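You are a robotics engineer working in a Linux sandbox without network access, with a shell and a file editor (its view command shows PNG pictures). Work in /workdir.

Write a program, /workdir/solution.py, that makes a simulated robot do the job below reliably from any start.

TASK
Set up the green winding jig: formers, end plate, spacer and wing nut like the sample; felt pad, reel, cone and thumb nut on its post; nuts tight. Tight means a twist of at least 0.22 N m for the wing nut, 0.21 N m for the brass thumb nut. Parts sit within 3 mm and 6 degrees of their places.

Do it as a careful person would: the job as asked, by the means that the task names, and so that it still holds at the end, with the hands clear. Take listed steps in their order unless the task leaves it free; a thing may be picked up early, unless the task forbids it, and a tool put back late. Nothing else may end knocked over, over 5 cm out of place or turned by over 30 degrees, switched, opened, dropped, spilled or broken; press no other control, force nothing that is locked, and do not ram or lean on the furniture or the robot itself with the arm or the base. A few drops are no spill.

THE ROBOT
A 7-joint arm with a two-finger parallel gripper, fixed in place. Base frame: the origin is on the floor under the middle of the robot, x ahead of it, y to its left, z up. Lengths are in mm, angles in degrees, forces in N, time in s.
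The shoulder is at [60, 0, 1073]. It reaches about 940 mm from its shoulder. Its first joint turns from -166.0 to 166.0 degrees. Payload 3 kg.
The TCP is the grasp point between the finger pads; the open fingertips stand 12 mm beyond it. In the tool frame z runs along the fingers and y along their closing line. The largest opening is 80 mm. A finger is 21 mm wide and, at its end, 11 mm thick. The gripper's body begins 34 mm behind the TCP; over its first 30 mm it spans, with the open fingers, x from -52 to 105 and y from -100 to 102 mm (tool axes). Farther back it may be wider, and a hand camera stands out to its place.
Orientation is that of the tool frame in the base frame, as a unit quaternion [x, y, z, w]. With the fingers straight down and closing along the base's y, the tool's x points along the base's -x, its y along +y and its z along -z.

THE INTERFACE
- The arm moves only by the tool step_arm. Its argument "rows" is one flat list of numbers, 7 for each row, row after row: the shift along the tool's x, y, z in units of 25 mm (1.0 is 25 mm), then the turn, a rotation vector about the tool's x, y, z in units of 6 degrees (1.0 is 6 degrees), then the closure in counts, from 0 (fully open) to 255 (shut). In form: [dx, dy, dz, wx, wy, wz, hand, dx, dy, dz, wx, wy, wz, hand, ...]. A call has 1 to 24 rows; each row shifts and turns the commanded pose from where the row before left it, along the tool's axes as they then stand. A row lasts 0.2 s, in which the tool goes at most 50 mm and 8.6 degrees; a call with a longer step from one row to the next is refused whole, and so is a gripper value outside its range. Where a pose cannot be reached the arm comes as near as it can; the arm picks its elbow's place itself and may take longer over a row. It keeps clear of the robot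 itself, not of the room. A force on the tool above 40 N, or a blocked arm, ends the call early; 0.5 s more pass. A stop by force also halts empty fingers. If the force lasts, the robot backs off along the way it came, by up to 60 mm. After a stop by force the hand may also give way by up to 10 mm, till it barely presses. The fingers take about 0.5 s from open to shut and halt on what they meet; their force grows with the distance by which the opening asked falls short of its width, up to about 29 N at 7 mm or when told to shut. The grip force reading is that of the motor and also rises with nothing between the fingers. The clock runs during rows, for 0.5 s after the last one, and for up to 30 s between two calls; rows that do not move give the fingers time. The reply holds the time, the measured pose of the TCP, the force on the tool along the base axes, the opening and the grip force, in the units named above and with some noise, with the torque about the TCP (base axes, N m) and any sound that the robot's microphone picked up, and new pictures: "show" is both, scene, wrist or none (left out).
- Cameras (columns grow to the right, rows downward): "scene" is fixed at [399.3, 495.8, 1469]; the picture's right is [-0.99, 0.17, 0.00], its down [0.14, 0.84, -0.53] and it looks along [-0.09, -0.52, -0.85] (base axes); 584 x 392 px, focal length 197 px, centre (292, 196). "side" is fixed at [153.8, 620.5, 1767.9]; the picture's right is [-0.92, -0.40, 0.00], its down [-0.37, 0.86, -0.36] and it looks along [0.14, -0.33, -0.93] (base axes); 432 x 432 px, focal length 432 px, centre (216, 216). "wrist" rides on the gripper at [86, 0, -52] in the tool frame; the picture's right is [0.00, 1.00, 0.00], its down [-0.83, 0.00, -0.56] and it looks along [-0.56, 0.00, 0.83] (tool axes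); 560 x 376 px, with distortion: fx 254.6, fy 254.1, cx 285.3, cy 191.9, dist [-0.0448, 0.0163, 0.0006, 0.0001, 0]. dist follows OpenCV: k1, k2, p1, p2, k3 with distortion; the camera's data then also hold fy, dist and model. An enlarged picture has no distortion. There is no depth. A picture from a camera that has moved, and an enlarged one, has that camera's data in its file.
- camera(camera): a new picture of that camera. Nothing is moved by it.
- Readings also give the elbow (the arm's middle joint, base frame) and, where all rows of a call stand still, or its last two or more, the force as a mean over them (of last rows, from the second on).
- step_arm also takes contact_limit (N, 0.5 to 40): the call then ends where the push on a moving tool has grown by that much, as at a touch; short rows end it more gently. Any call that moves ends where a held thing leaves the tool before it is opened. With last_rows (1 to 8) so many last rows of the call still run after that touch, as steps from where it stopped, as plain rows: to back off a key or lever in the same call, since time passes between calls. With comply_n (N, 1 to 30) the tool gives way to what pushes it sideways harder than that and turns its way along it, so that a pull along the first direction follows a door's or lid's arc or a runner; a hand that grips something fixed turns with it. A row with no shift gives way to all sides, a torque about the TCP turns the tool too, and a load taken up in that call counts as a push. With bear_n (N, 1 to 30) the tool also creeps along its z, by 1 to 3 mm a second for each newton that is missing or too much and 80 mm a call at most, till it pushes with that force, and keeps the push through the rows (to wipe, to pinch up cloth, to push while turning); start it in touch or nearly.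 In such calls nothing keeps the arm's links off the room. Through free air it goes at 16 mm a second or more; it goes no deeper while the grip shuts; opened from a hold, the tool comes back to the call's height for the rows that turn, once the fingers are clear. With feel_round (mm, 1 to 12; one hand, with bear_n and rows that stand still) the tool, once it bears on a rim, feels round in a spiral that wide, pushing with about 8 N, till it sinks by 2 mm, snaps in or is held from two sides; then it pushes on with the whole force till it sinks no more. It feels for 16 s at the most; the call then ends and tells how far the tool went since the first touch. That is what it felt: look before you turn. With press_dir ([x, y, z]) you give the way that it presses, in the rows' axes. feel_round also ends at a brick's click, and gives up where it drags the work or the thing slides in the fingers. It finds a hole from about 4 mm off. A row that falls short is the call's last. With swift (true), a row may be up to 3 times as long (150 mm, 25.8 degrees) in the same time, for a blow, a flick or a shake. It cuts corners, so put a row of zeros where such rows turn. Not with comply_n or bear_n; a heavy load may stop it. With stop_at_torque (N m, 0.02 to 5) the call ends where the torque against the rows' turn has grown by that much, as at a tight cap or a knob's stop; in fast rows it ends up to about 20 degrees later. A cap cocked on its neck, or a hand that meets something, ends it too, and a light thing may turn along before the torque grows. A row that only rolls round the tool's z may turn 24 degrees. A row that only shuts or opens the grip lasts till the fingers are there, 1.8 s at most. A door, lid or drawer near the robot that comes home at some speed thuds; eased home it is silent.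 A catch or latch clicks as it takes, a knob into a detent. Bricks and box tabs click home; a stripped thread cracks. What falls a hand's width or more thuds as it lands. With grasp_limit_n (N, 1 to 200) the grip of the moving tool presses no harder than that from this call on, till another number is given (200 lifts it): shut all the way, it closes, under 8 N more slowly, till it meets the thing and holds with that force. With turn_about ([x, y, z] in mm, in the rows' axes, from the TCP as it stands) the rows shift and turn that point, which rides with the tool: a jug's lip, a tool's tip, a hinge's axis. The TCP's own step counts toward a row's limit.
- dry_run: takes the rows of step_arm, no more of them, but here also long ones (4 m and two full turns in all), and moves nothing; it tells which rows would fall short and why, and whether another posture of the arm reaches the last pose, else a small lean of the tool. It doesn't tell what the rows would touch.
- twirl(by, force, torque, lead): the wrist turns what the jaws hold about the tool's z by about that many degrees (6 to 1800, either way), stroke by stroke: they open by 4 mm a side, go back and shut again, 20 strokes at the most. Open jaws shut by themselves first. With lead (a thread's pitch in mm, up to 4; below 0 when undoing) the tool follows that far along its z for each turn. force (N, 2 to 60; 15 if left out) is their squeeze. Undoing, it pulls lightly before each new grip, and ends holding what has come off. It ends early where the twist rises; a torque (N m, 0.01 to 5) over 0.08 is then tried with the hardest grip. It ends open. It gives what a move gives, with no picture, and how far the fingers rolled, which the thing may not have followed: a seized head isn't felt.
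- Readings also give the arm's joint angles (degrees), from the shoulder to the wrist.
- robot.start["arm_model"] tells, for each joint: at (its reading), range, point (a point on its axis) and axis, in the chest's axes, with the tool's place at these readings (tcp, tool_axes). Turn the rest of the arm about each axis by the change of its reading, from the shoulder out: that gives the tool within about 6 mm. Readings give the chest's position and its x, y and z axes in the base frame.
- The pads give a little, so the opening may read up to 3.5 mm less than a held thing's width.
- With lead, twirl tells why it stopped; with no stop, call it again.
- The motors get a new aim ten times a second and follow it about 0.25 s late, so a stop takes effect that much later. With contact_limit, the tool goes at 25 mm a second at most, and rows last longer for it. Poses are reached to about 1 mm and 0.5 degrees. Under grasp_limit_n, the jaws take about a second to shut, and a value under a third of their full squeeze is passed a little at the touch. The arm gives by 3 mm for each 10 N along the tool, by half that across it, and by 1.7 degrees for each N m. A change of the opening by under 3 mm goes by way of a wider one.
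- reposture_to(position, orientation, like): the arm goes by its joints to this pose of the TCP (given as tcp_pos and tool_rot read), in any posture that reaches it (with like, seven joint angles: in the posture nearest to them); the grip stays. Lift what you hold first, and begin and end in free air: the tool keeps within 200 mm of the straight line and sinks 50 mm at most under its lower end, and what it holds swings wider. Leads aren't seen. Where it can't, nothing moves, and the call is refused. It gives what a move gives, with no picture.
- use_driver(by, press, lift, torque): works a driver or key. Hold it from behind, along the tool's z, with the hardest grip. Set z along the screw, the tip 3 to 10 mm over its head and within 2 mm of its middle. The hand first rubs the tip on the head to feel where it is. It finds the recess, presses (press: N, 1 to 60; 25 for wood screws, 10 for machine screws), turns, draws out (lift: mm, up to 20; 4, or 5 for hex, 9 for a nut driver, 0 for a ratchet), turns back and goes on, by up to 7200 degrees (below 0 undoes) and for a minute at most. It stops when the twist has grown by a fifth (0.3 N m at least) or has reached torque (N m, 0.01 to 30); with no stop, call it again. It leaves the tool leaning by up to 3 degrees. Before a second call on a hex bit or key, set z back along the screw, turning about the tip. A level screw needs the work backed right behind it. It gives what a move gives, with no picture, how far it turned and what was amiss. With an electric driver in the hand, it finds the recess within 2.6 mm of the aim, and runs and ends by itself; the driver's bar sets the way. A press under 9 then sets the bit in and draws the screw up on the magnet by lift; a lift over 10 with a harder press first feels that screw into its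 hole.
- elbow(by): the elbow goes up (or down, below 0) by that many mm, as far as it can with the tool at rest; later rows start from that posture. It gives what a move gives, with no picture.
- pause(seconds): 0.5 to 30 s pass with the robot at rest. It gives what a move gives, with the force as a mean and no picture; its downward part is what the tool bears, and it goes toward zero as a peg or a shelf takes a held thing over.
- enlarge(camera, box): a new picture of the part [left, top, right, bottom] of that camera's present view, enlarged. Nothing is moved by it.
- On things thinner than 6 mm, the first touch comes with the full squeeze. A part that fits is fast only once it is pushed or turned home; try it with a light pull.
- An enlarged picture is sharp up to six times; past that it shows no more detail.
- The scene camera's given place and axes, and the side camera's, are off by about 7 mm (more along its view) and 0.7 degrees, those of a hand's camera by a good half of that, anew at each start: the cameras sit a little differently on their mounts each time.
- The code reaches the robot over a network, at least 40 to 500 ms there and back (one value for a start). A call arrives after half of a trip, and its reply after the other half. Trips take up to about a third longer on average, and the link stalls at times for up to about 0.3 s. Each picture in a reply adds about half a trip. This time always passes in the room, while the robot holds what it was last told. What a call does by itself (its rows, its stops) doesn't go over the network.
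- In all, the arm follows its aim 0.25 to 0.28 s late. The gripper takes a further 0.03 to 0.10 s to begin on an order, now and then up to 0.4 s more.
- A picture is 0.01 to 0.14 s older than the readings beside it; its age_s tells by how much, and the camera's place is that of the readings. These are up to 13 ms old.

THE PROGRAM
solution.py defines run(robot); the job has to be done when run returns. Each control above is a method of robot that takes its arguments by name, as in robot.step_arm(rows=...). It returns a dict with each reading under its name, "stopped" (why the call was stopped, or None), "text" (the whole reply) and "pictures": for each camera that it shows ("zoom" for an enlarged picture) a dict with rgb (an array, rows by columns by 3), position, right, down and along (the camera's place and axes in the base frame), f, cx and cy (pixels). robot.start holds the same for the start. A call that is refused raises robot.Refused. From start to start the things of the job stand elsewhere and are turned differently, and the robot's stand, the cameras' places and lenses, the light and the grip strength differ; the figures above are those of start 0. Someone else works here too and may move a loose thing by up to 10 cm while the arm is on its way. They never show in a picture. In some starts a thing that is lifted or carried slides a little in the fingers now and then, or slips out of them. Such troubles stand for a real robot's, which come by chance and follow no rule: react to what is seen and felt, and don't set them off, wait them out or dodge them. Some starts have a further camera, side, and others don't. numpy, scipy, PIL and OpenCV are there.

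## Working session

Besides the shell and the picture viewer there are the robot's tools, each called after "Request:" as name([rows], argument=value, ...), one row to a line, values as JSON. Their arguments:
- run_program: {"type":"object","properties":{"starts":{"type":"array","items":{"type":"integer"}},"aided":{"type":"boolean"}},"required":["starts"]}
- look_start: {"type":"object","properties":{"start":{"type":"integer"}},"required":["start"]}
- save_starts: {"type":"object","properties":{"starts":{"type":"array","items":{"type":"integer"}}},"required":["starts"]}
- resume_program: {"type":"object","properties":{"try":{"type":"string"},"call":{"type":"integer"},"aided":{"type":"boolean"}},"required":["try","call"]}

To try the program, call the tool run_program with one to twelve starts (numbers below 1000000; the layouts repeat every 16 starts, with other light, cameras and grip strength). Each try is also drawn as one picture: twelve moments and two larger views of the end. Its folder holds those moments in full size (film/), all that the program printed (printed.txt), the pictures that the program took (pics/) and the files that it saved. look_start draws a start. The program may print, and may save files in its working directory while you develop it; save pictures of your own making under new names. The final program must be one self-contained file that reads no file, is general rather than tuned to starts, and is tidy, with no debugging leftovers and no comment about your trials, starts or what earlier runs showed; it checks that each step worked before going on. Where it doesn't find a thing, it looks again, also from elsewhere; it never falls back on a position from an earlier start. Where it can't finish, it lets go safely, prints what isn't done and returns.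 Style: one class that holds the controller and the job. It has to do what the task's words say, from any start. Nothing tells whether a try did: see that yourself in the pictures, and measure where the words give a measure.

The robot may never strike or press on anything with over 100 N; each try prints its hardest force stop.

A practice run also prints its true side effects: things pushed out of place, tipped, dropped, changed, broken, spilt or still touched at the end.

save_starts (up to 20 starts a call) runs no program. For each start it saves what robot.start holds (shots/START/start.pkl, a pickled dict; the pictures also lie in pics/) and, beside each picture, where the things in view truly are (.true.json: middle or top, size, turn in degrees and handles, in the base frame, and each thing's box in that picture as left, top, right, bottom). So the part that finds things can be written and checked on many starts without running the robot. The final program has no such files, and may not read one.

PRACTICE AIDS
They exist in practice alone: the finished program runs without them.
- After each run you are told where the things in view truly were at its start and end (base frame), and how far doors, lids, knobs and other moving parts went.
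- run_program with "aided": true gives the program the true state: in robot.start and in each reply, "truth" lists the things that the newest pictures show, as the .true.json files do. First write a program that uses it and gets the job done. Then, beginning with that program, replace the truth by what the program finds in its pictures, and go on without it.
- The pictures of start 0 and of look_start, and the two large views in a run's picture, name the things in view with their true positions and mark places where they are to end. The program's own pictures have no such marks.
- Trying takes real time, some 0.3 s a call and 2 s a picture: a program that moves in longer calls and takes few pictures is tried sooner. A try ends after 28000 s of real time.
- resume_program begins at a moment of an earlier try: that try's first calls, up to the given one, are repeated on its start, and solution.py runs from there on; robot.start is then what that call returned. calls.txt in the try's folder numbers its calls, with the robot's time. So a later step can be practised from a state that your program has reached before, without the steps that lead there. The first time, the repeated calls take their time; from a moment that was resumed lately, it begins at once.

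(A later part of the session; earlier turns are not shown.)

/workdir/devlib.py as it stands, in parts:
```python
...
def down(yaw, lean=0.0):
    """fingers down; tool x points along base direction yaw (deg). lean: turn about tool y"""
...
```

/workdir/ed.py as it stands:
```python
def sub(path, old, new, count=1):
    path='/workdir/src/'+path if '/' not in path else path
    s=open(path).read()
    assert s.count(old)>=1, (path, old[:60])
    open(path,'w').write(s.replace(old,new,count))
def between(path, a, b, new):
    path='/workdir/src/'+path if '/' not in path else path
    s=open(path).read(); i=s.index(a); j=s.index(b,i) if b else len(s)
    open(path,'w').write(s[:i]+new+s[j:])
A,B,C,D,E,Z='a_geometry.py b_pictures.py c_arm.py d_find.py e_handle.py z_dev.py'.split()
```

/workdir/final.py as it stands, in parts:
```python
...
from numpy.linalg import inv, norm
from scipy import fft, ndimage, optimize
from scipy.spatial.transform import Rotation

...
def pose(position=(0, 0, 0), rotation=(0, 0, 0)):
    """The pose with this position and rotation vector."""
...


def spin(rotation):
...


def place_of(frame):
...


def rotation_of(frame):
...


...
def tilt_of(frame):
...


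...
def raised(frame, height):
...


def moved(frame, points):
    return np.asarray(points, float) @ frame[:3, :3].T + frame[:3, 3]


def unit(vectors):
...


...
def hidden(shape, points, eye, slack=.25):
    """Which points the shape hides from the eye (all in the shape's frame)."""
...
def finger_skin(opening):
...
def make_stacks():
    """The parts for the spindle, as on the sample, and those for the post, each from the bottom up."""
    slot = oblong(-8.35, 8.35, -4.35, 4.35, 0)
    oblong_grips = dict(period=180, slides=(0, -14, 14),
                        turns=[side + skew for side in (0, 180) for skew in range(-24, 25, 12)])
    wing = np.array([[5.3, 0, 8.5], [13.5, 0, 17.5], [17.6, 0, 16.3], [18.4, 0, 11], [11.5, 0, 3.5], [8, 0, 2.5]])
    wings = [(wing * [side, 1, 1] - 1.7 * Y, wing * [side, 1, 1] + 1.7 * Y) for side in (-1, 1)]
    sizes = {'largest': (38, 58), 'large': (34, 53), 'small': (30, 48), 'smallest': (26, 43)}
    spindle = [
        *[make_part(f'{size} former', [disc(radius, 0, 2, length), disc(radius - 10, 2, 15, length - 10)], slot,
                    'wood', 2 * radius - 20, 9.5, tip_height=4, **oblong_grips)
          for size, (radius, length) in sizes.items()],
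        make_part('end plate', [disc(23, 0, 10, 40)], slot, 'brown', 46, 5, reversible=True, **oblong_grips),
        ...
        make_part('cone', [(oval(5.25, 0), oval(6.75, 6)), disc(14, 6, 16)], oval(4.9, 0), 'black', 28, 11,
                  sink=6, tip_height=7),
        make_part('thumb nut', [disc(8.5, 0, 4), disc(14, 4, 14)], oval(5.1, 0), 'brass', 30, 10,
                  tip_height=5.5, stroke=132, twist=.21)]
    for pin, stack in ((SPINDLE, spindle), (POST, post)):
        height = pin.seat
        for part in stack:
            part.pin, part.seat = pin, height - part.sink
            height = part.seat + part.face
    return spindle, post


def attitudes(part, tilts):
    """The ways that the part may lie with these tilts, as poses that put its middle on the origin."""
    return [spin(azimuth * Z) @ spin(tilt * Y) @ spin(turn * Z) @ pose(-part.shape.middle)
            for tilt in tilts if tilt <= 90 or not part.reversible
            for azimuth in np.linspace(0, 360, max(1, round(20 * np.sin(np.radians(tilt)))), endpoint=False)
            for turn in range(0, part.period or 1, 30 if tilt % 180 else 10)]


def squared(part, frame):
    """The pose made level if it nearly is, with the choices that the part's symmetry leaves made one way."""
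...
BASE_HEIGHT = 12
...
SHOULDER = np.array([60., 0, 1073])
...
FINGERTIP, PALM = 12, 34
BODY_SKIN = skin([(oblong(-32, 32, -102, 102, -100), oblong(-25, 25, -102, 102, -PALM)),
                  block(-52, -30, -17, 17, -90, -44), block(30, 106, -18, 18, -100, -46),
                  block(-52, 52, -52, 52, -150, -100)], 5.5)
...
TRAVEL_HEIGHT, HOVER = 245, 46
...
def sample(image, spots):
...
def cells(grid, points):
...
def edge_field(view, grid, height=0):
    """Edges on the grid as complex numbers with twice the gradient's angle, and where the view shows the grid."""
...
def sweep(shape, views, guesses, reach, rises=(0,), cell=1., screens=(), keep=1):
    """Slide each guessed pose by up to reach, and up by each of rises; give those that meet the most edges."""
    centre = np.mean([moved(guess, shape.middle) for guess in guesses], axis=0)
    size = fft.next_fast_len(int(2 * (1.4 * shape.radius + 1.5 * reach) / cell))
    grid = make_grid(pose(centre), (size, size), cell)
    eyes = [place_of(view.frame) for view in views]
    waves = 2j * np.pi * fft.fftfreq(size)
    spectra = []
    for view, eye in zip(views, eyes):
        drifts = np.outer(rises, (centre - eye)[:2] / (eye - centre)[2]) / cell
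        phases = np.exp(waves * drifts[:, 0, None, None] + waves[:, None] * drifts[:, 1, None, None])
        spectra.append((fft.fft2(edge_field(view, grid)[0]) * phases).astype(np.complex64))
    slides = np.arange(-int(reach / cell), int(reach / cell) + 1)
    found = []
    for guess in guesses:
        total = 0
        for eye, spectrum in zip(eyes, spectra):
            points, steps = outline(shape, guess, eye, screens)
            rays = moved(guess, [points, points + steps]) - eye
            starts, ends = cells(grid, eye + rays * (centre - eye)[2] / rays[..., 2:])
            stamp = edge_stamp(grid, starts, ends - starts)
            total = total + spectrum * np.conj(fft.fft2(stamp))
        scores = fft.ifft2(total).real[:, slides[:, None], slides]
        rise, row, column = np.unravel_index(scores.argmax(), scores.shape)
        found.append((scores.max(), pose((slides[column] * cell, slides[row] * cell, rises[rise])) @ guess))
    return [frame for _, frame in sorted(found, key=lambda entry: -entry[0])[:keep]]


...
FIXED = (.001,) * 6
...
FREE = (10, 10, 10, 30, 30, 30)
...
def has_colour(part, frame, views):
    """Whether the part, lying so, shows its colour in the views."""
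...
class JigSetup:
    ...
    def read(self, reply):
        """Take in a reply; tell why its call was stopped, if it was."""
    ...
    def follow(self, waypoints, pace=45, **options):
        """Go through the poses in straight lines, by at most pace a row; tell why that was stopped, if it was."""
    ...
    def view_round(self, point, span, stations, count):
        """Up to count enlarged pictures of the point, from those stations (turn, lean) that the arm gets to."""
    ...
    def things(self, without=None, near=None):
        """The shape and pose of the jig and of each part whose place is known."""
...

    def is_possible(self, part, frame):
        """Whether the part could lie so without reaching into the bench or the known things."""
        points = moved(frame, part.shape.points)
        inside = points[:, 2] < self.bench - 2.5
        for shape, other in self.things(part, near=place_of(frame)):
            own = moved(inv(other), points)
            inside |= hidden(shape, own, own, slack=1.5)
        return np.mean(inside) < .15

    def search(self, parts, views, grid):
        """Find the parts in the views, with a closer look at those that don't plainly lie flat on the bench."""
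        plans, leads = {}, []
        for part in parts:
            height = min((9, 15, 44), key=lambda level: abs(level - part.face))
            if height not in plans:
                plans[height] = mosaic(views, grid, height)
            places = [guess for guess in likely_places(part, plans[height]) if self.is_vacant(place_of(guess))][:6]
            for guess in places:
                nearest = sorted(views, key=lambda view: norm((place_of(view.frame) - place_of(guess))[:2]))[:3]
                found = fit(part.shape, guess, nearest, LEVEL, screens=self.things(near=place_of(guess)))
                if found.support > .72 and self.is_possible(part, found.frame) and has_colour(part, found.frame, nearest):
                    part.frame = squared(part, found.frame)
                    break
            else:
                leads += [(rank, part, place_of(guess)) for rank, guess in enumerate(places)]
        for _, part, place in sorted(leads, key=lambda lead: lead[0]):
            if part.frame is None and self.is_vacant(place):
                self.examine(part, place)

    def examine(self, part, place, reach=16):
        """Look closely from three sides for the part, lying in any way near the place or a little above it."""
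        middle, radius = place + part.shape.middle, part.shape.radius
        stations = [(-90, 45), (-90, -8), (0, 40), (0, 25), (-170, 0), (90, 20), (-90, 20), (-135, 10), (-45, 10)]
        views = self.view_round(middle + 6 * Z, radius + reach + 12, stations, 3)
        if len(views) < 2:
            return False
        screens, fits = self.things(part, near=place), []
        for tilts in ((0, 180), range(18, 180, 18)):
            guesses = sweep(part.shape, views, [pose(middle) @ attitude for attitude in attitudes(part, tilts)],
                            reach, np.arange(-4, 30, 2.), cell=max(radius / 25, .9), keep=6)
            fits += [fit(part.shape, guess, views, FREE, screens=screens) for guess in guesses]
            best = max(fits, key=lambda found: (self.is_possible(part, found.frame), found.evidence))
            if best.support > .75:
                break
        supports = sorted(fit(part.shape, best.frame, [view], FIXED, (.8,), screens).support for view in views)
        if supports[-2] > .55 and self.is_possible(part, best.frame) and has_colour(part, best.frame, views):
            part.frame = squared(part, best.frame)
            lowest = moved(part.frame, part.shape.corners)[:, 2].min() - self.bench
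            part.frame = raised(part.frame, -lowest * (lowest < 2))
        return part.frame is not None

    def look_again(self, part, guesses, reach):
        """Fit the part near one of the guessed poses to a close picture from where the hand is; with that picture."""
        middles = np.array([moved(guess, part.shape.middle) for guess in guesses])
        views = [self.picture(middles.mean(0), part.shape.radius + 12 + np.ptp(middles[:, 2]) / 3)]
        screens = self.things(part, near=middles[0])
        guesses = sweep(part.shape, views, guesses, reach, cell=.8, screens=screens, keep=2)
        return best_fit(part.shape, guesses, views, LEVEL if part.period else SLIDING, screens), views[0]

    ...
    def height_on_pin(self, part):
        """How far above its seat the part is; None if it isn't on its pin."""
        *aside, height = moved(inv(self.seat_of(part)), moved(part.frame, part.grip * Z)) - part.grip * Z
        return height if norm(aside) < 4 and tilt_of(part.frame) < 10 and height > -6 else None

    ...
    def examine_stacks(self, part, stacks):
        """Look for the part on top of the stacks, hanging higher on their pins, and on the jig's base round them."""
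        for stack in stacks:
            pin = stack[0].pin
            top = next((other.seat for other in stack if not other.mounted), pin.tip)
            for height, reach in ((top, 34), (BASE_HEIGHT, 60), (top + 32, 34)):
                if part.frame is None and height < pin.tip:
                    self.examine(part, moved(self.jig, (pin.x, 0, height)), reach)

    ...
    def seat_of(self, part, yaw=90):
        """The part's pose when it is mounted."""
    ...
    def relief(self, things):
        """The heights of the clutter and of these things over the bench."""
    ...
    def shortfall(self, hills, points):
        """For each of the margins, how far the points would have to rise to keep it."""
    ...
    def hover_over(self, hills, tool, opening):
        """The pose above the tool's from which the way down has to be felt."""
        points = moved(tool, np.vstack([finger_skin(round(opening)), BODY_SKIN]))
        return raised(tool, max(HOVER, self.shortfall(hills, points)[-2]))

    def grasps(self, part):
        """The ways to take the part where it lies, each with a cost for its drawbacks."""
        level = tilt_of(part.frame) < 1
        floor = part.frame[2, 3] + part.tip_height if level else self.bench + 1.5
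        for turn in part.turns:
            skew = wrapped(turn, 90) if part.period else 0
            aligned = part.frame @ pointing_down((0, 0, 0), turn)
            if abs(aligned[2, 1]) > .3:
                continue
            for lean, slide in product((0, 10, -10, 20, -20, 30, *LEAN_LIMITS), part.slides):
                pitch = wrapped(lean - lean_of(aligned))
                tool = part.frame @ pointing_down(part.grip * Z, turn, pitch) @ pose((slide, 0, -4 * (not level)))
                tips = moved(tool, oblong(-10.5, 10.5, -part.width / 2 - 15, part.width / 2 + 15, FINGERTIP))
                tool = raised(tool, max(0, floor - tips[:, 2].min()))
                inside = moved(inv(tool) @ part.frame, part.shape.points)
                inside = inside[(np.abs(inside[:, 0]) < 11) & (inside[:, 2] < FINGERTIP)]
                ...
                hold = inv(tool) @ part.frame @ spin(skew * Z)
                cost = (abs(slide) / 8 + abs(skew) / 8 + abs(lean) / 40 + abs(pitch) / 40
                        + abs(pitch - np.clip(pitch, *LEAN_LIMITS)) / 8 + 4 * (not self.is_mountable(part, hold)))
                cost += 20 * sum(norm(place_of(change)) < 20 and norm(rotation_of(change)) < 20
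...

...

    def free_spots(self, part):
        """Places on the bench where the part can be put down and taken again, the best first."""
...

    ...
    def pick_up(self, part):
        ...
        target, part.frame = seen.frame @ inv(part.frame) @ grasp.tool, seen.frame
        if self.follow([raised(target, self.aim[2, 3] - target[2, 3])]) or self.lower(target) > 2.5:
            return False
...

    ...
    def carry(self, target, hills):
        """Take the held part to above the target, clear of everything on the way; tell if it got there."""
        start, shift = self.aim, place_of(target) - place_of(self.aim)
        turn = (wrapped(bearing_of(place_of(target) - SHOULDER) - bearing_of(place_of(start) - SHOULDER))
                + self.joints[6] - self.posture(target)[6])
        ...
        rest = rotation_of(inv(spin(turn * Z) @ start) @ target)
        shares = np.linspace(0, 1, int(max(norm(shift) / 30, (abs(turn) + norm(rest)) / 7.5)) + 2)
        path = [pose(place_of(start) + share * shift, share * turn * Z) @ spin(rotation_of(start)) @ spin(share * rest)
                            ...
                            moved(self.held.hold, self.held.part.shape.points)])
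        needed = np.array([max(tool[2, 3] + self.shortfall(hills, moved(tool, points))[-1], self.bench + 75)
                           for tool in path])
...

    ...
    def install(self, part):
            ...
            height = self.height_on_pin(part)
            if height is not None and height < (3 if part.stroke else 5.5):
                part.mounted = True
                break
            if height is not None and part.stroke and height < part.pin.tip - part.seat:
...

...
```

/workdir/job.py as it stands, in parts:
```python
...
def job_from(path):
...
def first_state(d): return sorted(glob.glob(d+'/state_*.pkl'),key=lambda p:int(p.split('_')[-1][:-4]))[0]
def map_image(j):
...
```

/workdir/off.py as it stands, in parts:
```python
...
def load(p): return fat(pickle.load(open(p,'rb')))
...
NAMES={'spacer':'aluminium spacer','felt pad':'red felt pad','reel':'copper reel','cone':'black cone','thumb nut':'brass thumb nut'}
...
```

View /workdir/tmp/vv.png

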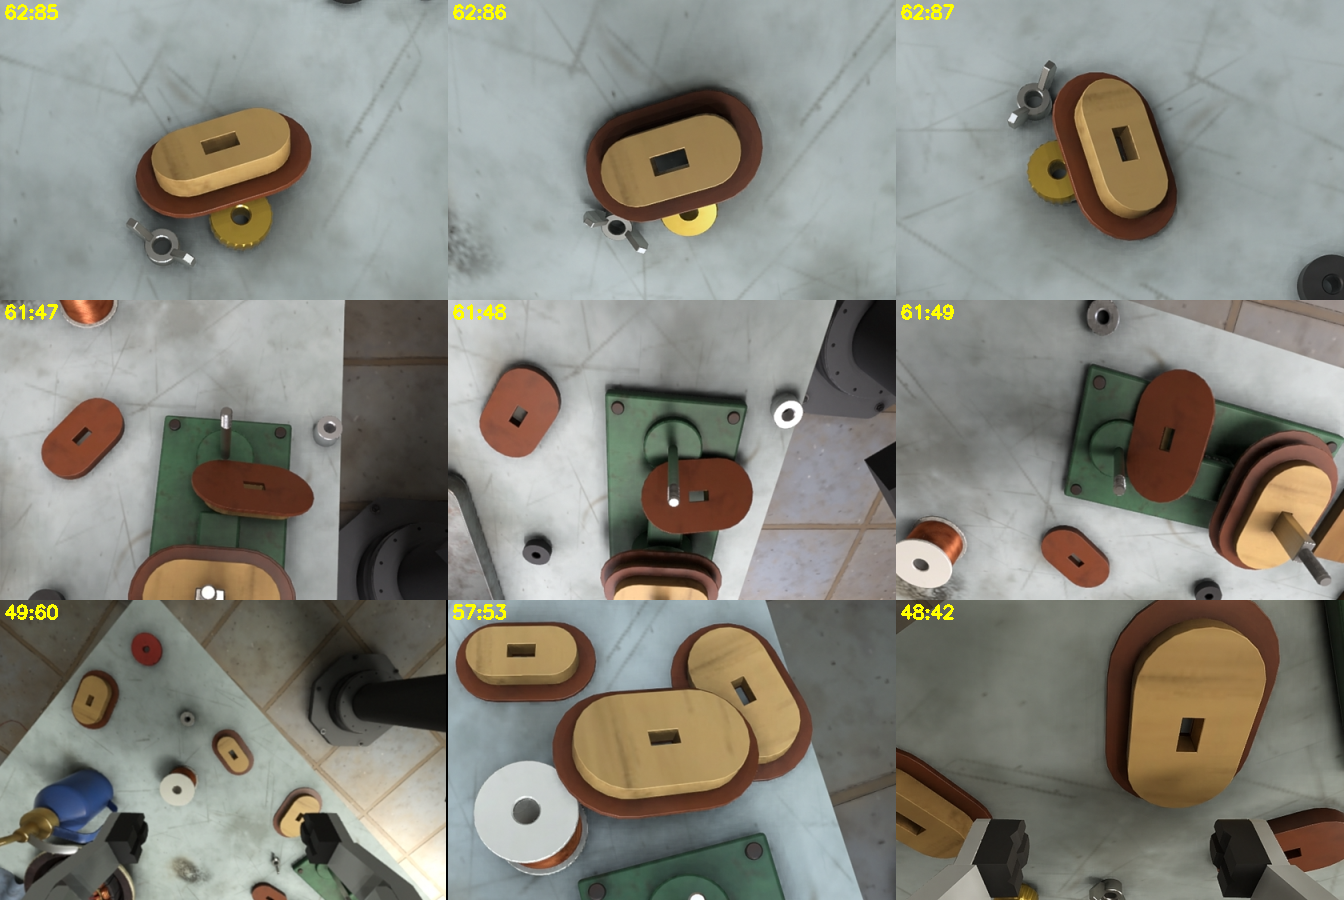

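```bash
cd /workdir && cat > tmp/ex_cases.py <<'EOF'
exec(open('/workdir/off.py').read())
import re
cases=[]
for d in sorted(sum([glob.glob('/workdir/runs/%s_start*'%r) for r in sys.argv[1:]],[])):
    L=open(d+'/log.txt').read().split('\n')
    states=sorted(glob.glob(d+'/state_*.pkl'),key=lambda p:int(p[:-4].split('_')[-1]))
    n=0
    for i,l in enumerate(L):
        m=re.match(r'\s*#(\d+)',l)
        if m: n=int(m[1])
        m=re.match(r'\s*> examine (.*) (\[.*\]) ?(?:reach=)?(\d+)?',l)
        if m:
            st=[p for p in states if int(p[:-4].split('_')[-1])<=n]
            if not st: continue
            e=i
            while '< examine ' not in L[e]: e+=1
            vs=[int(x) for x in re.findall(r'view(\d+)',[x for x in L[i:e] if '< view_round' in x][0])]
            if len(vs)<2: continue
            T=pickle.load(open('%s/v%03d.pkl'%(d,vs[-1]),'rb'))['truth'].get(NAMES.get(m[1],m[1]))
            if T is None:
                f=[x for x in L[e:] if x.strip().startswith('FOUND')][0]
                t=re.search(r'TRUE \((\[.*?\]), (\S+), (\S+),',f); T=dict(centre=eval(t[1]),yaw=eval(t[2]),tilt=eval(t[3]))
            cases.append(dict(d=d,name=m[1],place=np.array(eval(m[2])),reach=int(m[3] or 16),views=vs,state=st[-1],T=T,old='True' in L[e]))
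pickle.dump(cases,open('/workdir/tmp/ex_cases.pkl','wb'))
near=[c for c in cases if np.abs(c['place']-c['T']['centre'])[:2].max()<c['reach']+3 and -4<c['T']['centre'][2]-c['place'][2]<62]
print(len(cases),len(near),sum(c['old'] for c in near))
EOF
python3 tmp/ex_cases.py 031
cat > tmp/ex_bench.py <<'EOF'
exec(open('/workdir/job.py').read())
cases=pickle.load(open('/workdir/tmp/ex_cases.pkl','rb'))
k,K=int(sys.argv[1]),int(sys.argv[2]); mode=sys.argv[3]
fresh={p.name:p for s in make_stacks() for p in s}
def is_near(c): return np.abs(c['place']-c['T']['centre'])[:2].max()<c['reach']+3 and -4<c['T']['centre'][2]-c['place'][2]<62
seen=set(); sel=[]
for c in cases:
    key=(c['d'],c['name'],tuple(np.round(c['place']/25)),tuple(np.round(np.array(c['T']['centre'])/3)))
    if key in seen: continue
    seen.add(key)
    if is_near(c)==(mode=='near'): sel.append(c)
_fit=fit; LOG=[]
def fit(*a,**kw):
    r=_fit(*a,**kw); LOG.append((len(a[2]),r)); return r
for c in sel[k::K]:
    j=job_from(c['state'])
    for p in j.parts: p.shape=fresh[p.name].shape; p.colour=fresh[p.name].colour
    part=[p for p in j.parts if p.name==c['name']][0]; part.frame=None
    vs=[]
    for v in c['views']:
        V=load('%s/v%03d.pkl'%(c['d'],v)); V['view'].rgb=V['view'].rgb/V['white']; vs.append(V['view'])
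    j.view_round=lambda *a: vs; LOG.clear(); t=time.process_time()
    r=j.examine(part,c['place'],c['reach'])
    T=c['T']; b=max([f for n,f in LOG if n>1],key=lambda f:f.evidence,default=None)
    err=r and norm(moved(part.frame,part.shape.middle)-T['centre']); tl=r and tilt_of(part.frame); tt=T.get('tilt') or 0
    ok=r and err<3.5 and (abs(tl-tt)<5 or part.reversible and abs(180-tl-tt)<5)
    tag='ok' if ok else 'WRONG' if r else 'MISS' if mode=='near' else 'none'
    print(tag,c['d'][-2:],c['name'],'v%d'%c['views'][0],'true t%s z%.0f'%(tt,T['centre'][2]-760),'err %.1f t%.0f'%(err,tl) if r else '','s%.2f e/r %.1f'%(b.support,b.evidence/part.shape.radius) if b else '',[round(float(f.support),2) for n,f in LOG if n==1],'cpu %.0f'%(time.process_time()-t),flush=True)
EOF
cat > tmp/e3.py <<'EOF'
from ed import *
between(B,"    waves = 2j","    slides = np","""    spectra = [fft.fft2(np.array([edge_field(view, grid, rise)[0] for rise in rises], np.complex64)) for view in views]
""")
between(D,"    def is_possible(","    def search(",'''    def is_possible(self, part, frame):
        """Whether the part could lie so without reaching into the bench or the known things."""
        points = moved(frame, part.shape.points)
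        inside = np.zeros(len(points), bool)
        for shape, other in self.things(part, near=place_of(frame)):
            own = moved(inv(other), points)
            inside |= hidden(shape, own, own, slack=1.5)
        return inside.mean() < .15 and points[:, 2].min() > self.bench - 3

''')
between(D,"        screens, fits = self.things(part, near=place), []","    def look_again(",'''        screens, cell, fits = self.things(part, near=place), max(radius / 25, .9), []
        for tilts in ([0], [180], range(18, 180, 18))[::1 + part.reversible]:
            guesses = sweep(part.shape, views, [pose(middle) @ attitude for attitude in attitudes(part, tilts)],
                            reach, np.arange(-2, 60, 2 * cell), cell, keep=6)
            fits += [fit(part.shape, guess, views, FREE, np.geomspace(max(radius / 7, 2.5), .8, 6), screens)
                     for guess in guesses]
            best = max(fits, key=lambda found: (self.is_possible(part, found.frame), found.evidence))
            if best.support > .8 and best.evidence > 2 * radius:
                break
        supports = sorted(fit(part.shape, best.frame, [view], FIXED, (.8,), screens).support for view in views)
        if (supports[-2] > .55 and best.evidence > radius and self.is_possible(part, best.frame)
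                and has_colour(part, best.frame, views)):
            part.frame = squared(part, best.frame)
            lowest = moved(part.frame, part.shape.corners)[:, 2].min() - self.bench
            part.frame = raised(part.frame, -lowest * (lowest < 2))
        return part.frame is not None

''')
EOF
PYTHONPATH=. python3 tmp/e3.py; (python3 tmp/ex_bench.py 0 2 near > tmp/o0.txt & python3 tmp/ex_bench.py 1 2 near > tmp/o1.txt; wait); cat tmp/o0.txt tmp/o1.txt | sort | cut -c1-120
```

```text
374 62 42
MISS 52 cone v431 true t90 z26  s0.35 e/r -0.0 [0.23, 0.26, 0.23] cpu 14
WRONG 48 felt pad v72 true t13 z42 err 1.5 t7 s0.67 e/r 3.0 [0.61, 0.71, 0.68] cpu 5
WRONG 52 reel v421 true t165 z28 err 6.3 t0 s0.74 e/r 5.0 [0.75, 0.7, 0.79] cpu 3
ok 48 cone v145 true t180 z8 err 0.9 t179 s0.72 e/r 5.5 [0.85, 0.83, 0.47] cpu 4
ok 48 felt pad v85 true t0 z4 err 1.2 t0 s0.72 e/r 4.0 [0.7, 0.76, 0.72] cpu 3
ok 48 large former v61 true t23 z40 err 0.9 t23 s0.79 e/r 6.0 [0.65, 0.88, 0.83] cpu 10
ok 49 cone v164 true t0 z8 err 0.7 t0 s0.80 e/r 4.7 [0.69, 0.87, 0.83] cpu 5
ok 49 cone v172 true t36 z10 err 0.6 t37 s0.88 e/r 5.4 [0.85, 0.91, 0.88] cpu 5
ok 49 thumb nut v185 true t0 z7 err 0.6 t0 s0.79 e/r 4.8 [0.74, 0.87, 0.76] cpu 6
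ok 50 end plate v65 true t0 z5 err 1.1 t0 s0.73 e/r 3.3 [0.72, 0.69, 0.78] cpu 7
ok 50 felt pad v185 true t0 z4 err 0.9 t0 s0.65 e/r 3.2 [0.71, 0.56, 0.69] cpu 3
ok 50 large former v45 true t7 z14 err 0.7 t7 s0.72 e/r 5.4 [0.75, 0.66, 0.74] cpu 12
ok 50 reel v197 true t0 z22 err 0.4 t0 s0.78 e/r 6.5 [0.79, 0.72, 0.83] cpu 3
ok 52 cone v485 true t90 z26 err 0.9 t90 s0.85 e/r 5.1 [0.83, 0.83, 0.87] cpu 4
ok 52 felt pad v400 true t0 z4 err 0.7 t0 s0.70 e/r 3.7 [0.65, 0.78, 0.65] cpu 3
ok 52 reel v417 true t90 z27 err 1.2 t90 s0.72 e/r 5.2 [0.72, 0.67, 0.77] cpu 3
ok 55 spacer v73 true t0 z28 err 1.3 t0 s0.85 e/r 5.2 [0.75, 0.92, 0.89] cpu 1
ok 55 spacer v77 true t0 z8 err 1.4 t0 s0.89 e/r 5.8 [0.88, 0.93, 0.87] cpu 1
ok 55 thumb nut v254 true t180 z7 err 0.7 t179 s0.76 e/r 6.6 [0.75, 0.75, 0.78] cpu 5
ok 55 thumb nut v258 true t90 z15 err 1.5 t90 s0.85 e/r 5.6 [0.89, 0.84, 0.86] cpu 6
ok 55 thumb nut v266 true t90 z15 err 1.2 t90 s0.73 e/r 4.2 [0.81, 0.67, 0.82] cpu 5
ok 55 thumb nut v270 true t0 z7 err 0.8 t0 s0.76 e/r 4.4 [0.68, 0.86, 0.73] cpu 6
ok 55 wing nut v84 true t0 z8 err 1.2 t0 s0.84 e/r 5.1 [0.81, 0.89, 0.83] cpu 2
ok 55 wing nut v91 true t0 z47 err 1.3 t0 s0.76 e/r 3.1 [0.0, 0.75, 0.78] cpu 79
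ok 57 felt pad v148 true t0 z4 err 1.6 t0 s0.70 e/r 3.7 [0.7, 0.73, 0.65] cpu 4
ok 57 felt pad v165 true t16 z48 err 1.3 t16 s0.72 e/r 3.8 [0.75, 0.7, 0.7] cpu 3
ok 57 largest former v53 true t15 z37 err 1.7 t16 s0.67 e/r 4.6 [0.73, 0.67, 0.61] cpu 14
ok 61 felt pad v174 true t0 z19 err 1.2 t0 s0.72 e/r 3.7 [0.75, 0.82, 0.65] cpu 3
ok 61 felt pad v180 true t13 z37 err 1.6 t14 s0.65 e/r 3.0 [0.56, 0.77, 0.63] cpu 6
ok 61 felt pad v184 true t13 z33 err 1.0 t13 s0.59 e/r 2.5 [0.56, 0.67, 0.57] cpu 6
ok 61 felt pad v192 true t13 z34 err 1.2 t13 s0.61 e/r 2.6 [0.56, 0.72, 0.57] cpu 6
ok 61 largest former v34 true t0 z7 err 1.6 t0 s0.84 e/r 6.8 [0.87, 0.79, 0.87] cpu 2
ok 62 cone v217 true t36 z10 err 0.5 t37 s0.90 e/r 5.7 [0.85, 0.96, 0.89] cpu 6
ok 62 felt pad v189 true t18 z10 err 1.1 t15 s0.70 e/r 3.8 [0.73, 0.68, 0.69] cpu 4
ok 62 largest former v42 true t0 z22 err 0.7 t0 s0.76 e/r 5.9 [0.74, 0.71, 0.83] cpu 16
ok 62 reel v196 true t0 z22 err 0.5 t0 s0.77 e/r 6.5 [0.76, 0.71, 0.85] cpu 3
ok 62 smallest former v64 true t20 z16 err 0.6 t21 s0.74 e/r 5.3 [0.65, 0.78, 0.77] cpu 15
ok 62 thumb nut v242 true t0 z7 err 0.6 t0 s0.81 e/r 5.0 [0.83, 0.88, 0.73] cpu 1
```

```bash
cd /workdir && cp -r src tmp/src_bench && (python3 tmp/ex_bench.py 0 2 far > tmp/o0.txt & python3 tmp/ex_bench.py 1 2 far > tmp/o1.txt; wait); cat tmp/o0.txt tmp/o1.txt | cut -d' ' -f1 | sort | uniq -c; cat tmp/o0.txt tmp/o1.txt | grep -v '^none' | cut -c1-130; cat tmp/o0.txt tmp/o1.txt | grep '^none' | awk '{for(i=1;i<=NF;i++) if($i=="e/r" && $(i+1)>1.5) print}' | cut -c1-130
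```

```text
Still running in the background as job /tmp/bash_jobs.1000/ee1a6a0940f2 (pid 5932).
```

```bash
cd /workdir && cat > tmp/e4.py <<'EOF'
from ed import *
sub(A,"from scipy import fft, ndimage, optimize\n","from scipy import fft, interpolate, ndimage, optimize\nfrom scipy.sparse.csgraph import dijkstra\n")
sub(A,'''def moved(frame, points):''','''def backed(tool, distance):
    """The tool's pose drawn back, as straight up as the plane of its jaws allows."""
    return pose(distance * unit(Z - tool[2, 1] * tool[:3, 1])) @ tool


def moved(frame, points):''')
sub(A,'''            height = part.seat + part.face
''','''            height = part.seat + part.face
            out_of_reach = pin.tip - PALM - part.seat - max(part.grip, part.tip_height + FINGERTIP)
            part.leeway = 3 if part.stroke else 5.5 + max(out_of_reach, 0)
''')
sub(A,'''    """The parts for the spindle, as on the sample, and those for the post, each from the bottom up."""''',
'''    """The parts for the spindle, as on the sample, and those for the post, each from the bottom up.

    leeway is how far above its seat a part may be left on its pin, for the next part to press it down.
    """''')
sub(A,"for tilt in tilts if tilt <= 90 or not part.reversible\n","for tilt in tilts\n")
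sub(D,"for tilts in ([0], [180], range(18, 180, 18))[::1 + part.reversible]:","for tilts in ([0], range(18, 91, 18)) if part.reversible else ([0], [180], range(18, 180, 18)):")
sub(D,'''        views = self.view_round(middle + 6 * Z, radius + reach + 12, stations, 3)''','''        stations = np.add(stations, (40 * (self.surveys % 3 - 1), 0))
        views = self.view_round(middle + 12 * Z, radius + reach + 16, stations, 3)''')
sub(D,"tilt_of(part.frame) < 10 and height > -6","tilt_of(part.frame) < 20 and height > -6")
sub(D,"for height, reach in ((top, 34), (BASE_HEIGHT, 60), (top + 32, 34)):\n                if part.frame is None and height < pin.tip:","for height, reach in ((top, 34), (BASE_HEIGHT, 60), (top + 55, 34)):\n                if part.frame is None and height < pin.tip:")
sub(D,"return raised(tool, max(HOVER, self.shortfall(hills, points)[-2]))","return backed(tool, max(HOVER, self.shortfall(hills, points)[-2]))")
sub(D,"            if abs(aligned[2, 1]) > .3:\n","            roll = abs(aligned[2, 1])\n            if roll > .6:\n")
sub(D,"cost = (abs(slide) / 8 + abs(skew) / 8 + abs(lean) / 40 + abs(pitch) / 40\n","cost = (abs(slide) / 8 + abs(skew) / 8 + abs(lean) / 40 + abs(pitch) / 40 + 10 * roll\n")
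sub(D,'''    def free_spots(self, part):''','''    def route(self, start, end, radius):
        """The corners of a way from start to end that keeps a load of this radius over bare bench where it can."""
        size = int(2 * radius / self.grid.cell)
        risk = np.minimum(self.relief(self.things()), 50) + np.float32(60) * (self.worktop == 0)
        risk = cv2.dilate(risk, cv2.getStructuringElement(cv2.MORPH_ELLIPSE, (size, size)))
        risk = 1 + cv2.GaussianBlur(risk, (0, 0), 15 / self.grid.cell) / 4
        stops = moved(self.jig, list(product(range(-560, 200, 40), range(-260, 0, 40), [0])))
        stops = np.vstack([start, end, stops[np.abs(norm((stops - SHOULDER)[:, :2], axis=1) - 570) < 220]])
        legs = (stops - stops[:, None]) * (1, 1, 0)
        ways = stops[:, None, None] + np.linspace(0, 1, 40)[:, None] * legs[:, :, None]
        costs = norm(legs, axis=2) * sample(risk, cells(self.grid, ways)).mean(2) + 40
        corners, before = [1], dijkstra(costs, indices=0, return_predecessors=True)[1]
        while corners[-1]:
            corners.append(before[corners[-1]])
        return stops[corners[::-1]]

    def free_spots(self, part):''')
sub(E,"self.follow([raised(target, self.aim[2, 3] - target[2, 3])]) or","self.follow([backed(target, norm(place_of(self.aim) - place_of(grasp.tool)))]) or")
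between(E,"        start, shift = self.aim,","        turn = (wrapped","""        start, part = self.aim, self.held.part
        corners = self.route(place_of(start), place_of(target), part.shape.radius)
        lengths = np.append(0, np.cumsum(norm(np.diff(corners, axis=0)[:, :2], axis=1) + 1))
""")
between(E,"        shares = np.linspace(0, 1, int(max(norm(shift)","        needed =","""        shares = np.linspace(0, 1, int(max(lengths[-1] / 28, (abs(turn) + norm(rest)) / 7.5)) + 2)
        places = interpolate.interp1d(lengths / lengths[-1], corners, axis=0)(shares)
        path = [pose(place, share * turn * Z) @ spin(rotation_of(start)) @ spin(share * rest)
                for place, share in zip(places, shares)]
        points = np.vstack([BODY_SKIN, finger_skin(round(self.opening)), moved(self.held.hold, part.shape.points)])
""")
sub(E,"""height < (3 if part.stroke else 5.5):
                part.mounted = True
""","""height < part.leeway:
                part.frame, part.mounted = part.frame if part.stroke else self.seat_of(part), True
""")
EOF
PYTHONPATH=. python3 tmp/e4.py; cat > tmp/rt.py <<'EOF'
exec(open('/workdir/job.py').read())
ims=[]
for d in ['031_start48','031_start57','031_start50','031_start55']:
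    j=job_from(first_state('/workdir/runs/'+d)); im=np.ascontiguousarray(map_image(j)[::-1]); t=time.process_time()
    for p in j.parts:
        s=place_of(p.frame); p.frame=None
        c=j.route(s,place_of(j.seat_of(p)),p.shape.radius); p.frame=j.seat_of(p)
        cv2.polylines(im,[cells(j.grid,c).astype(np.int32)],False,(0,0,255) if p.pin.x>0 else (0,128,0),1)
    print(time.process_time()-t); ims.append(im[::-1][30:,50:750])
cv2.imwrite('/workdir/tmp/vv.png',np.vstack([np.hstack(ims[:2]),np.hstack(ims[2:])]))
EOF
python3 tmp/rt.py; cat /tmp/bash_jobs.1000/ee1a6a0940f2/stdout
```

```text
1.6593911
1.153978768
1.2592742510000003
1.3611359899999993
```

View /workdir/tmp/vv.png

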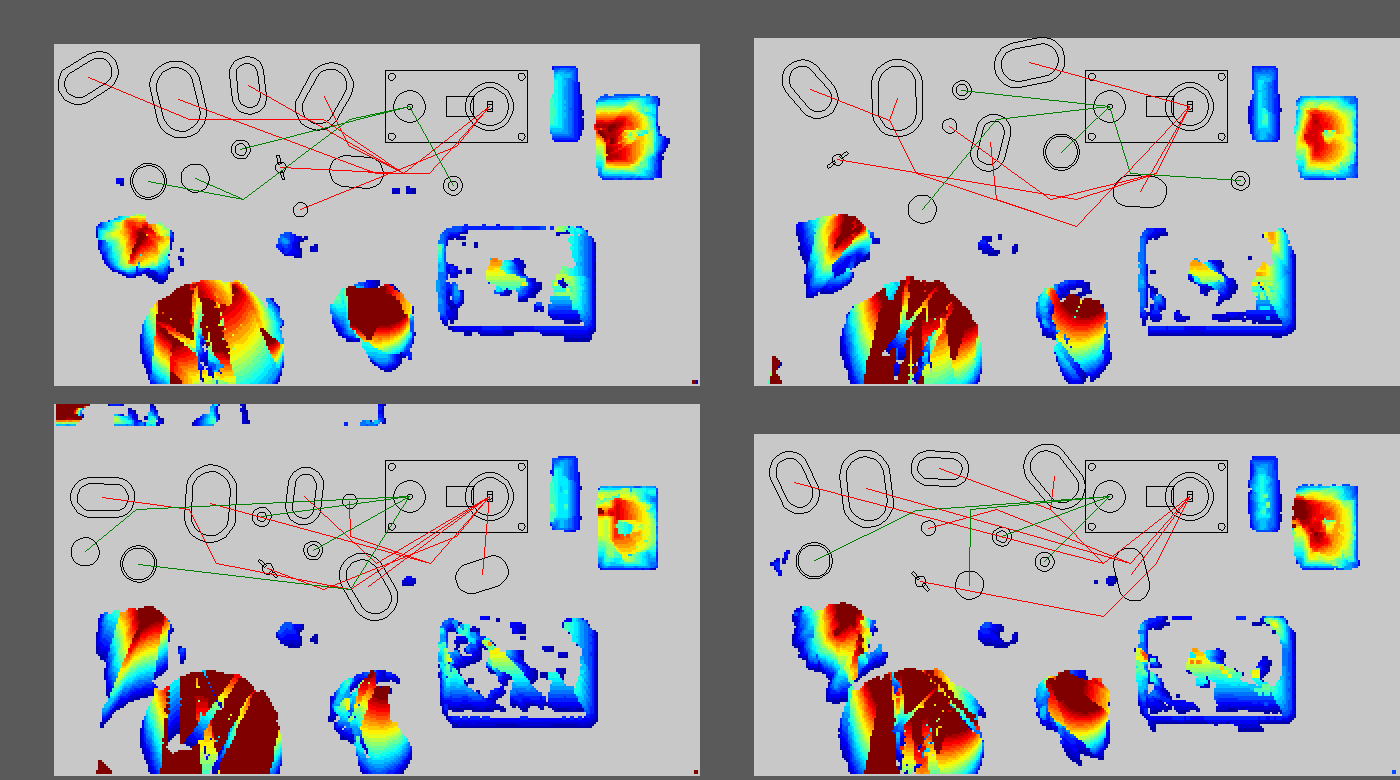

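```bash
cd /workdir && sed -i 's/risk = np.minimum(self.relief(self.things()), 50) + np.float32(60) \* (self.worktop == 0)/risk = np.minimum(self.relief(self.things()), 100) + np.float32(60) * (self.worktop == 0)/' src/d_find.py && wc -l tmp/o0.txt tmp/o1.txt
```

```text
  55 tmp/o0.txt
  54 tmp/o1.txt
 109 total
```

```bash
cat /tmp/bash_jobs.1000/ee1a6a0940f2/stdout
```

```text
      1 WRONG
    169 none
WRONG 55 end plate v59 true t0 z5 err 163.3 t77 s0.60 e/r 1.2 [0.58, 0.47, 0.7] cpu 12
none 48 cone v113 true t180 z8  s0.61 e/r 2.1 [0.66, 0.58, 0.65] cpu 5
none 55 wing nut v131 true t0 z47  s0.59 e/r 2.4 [0.49, 0.69] cpu 16
none 55 thumb nut v242 true t180 z7  s0.86 e/r 2.8 [0.81, 0.92, 0.84] cpu 1
none 52 cone v453 true t90 z26  s0.63 e/r 2.3 [0.59, 0.59, 0.69] cpu 6
```

```bash
cd /workdir && ls && wc -l src/*.py && cat build.sh
```

```text
__pycache__
arm.py
build.sh
ctx.py
devlib.py
ed.py
final.py
fitlib.py
jigfit.py
jigfit2.py
job.py
lg.sh
mont.py
off.py
partfit.py
pics
runs
sh.sh
shots
sm.py
solution.py
src
src_v1
start0
tmp
tw.py
vv.py
  287 src/a_geometry.py
  308 src/b_pictures.py
  180 src/c_arm.py
  285 src/d_find.py
  315 src/e_handle.py
   84 src/z_dev.py
 1459 total
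#!/bin/sh
cd /workdir
cat src/[a-e]_*.py > final.py
if [ "$1" = final ]; then cp final.py solution.py; else cat final.py src/z_dev.py $1 > solution.py; fi
python3 -m py_compile solution.py && wc -l final.py
```

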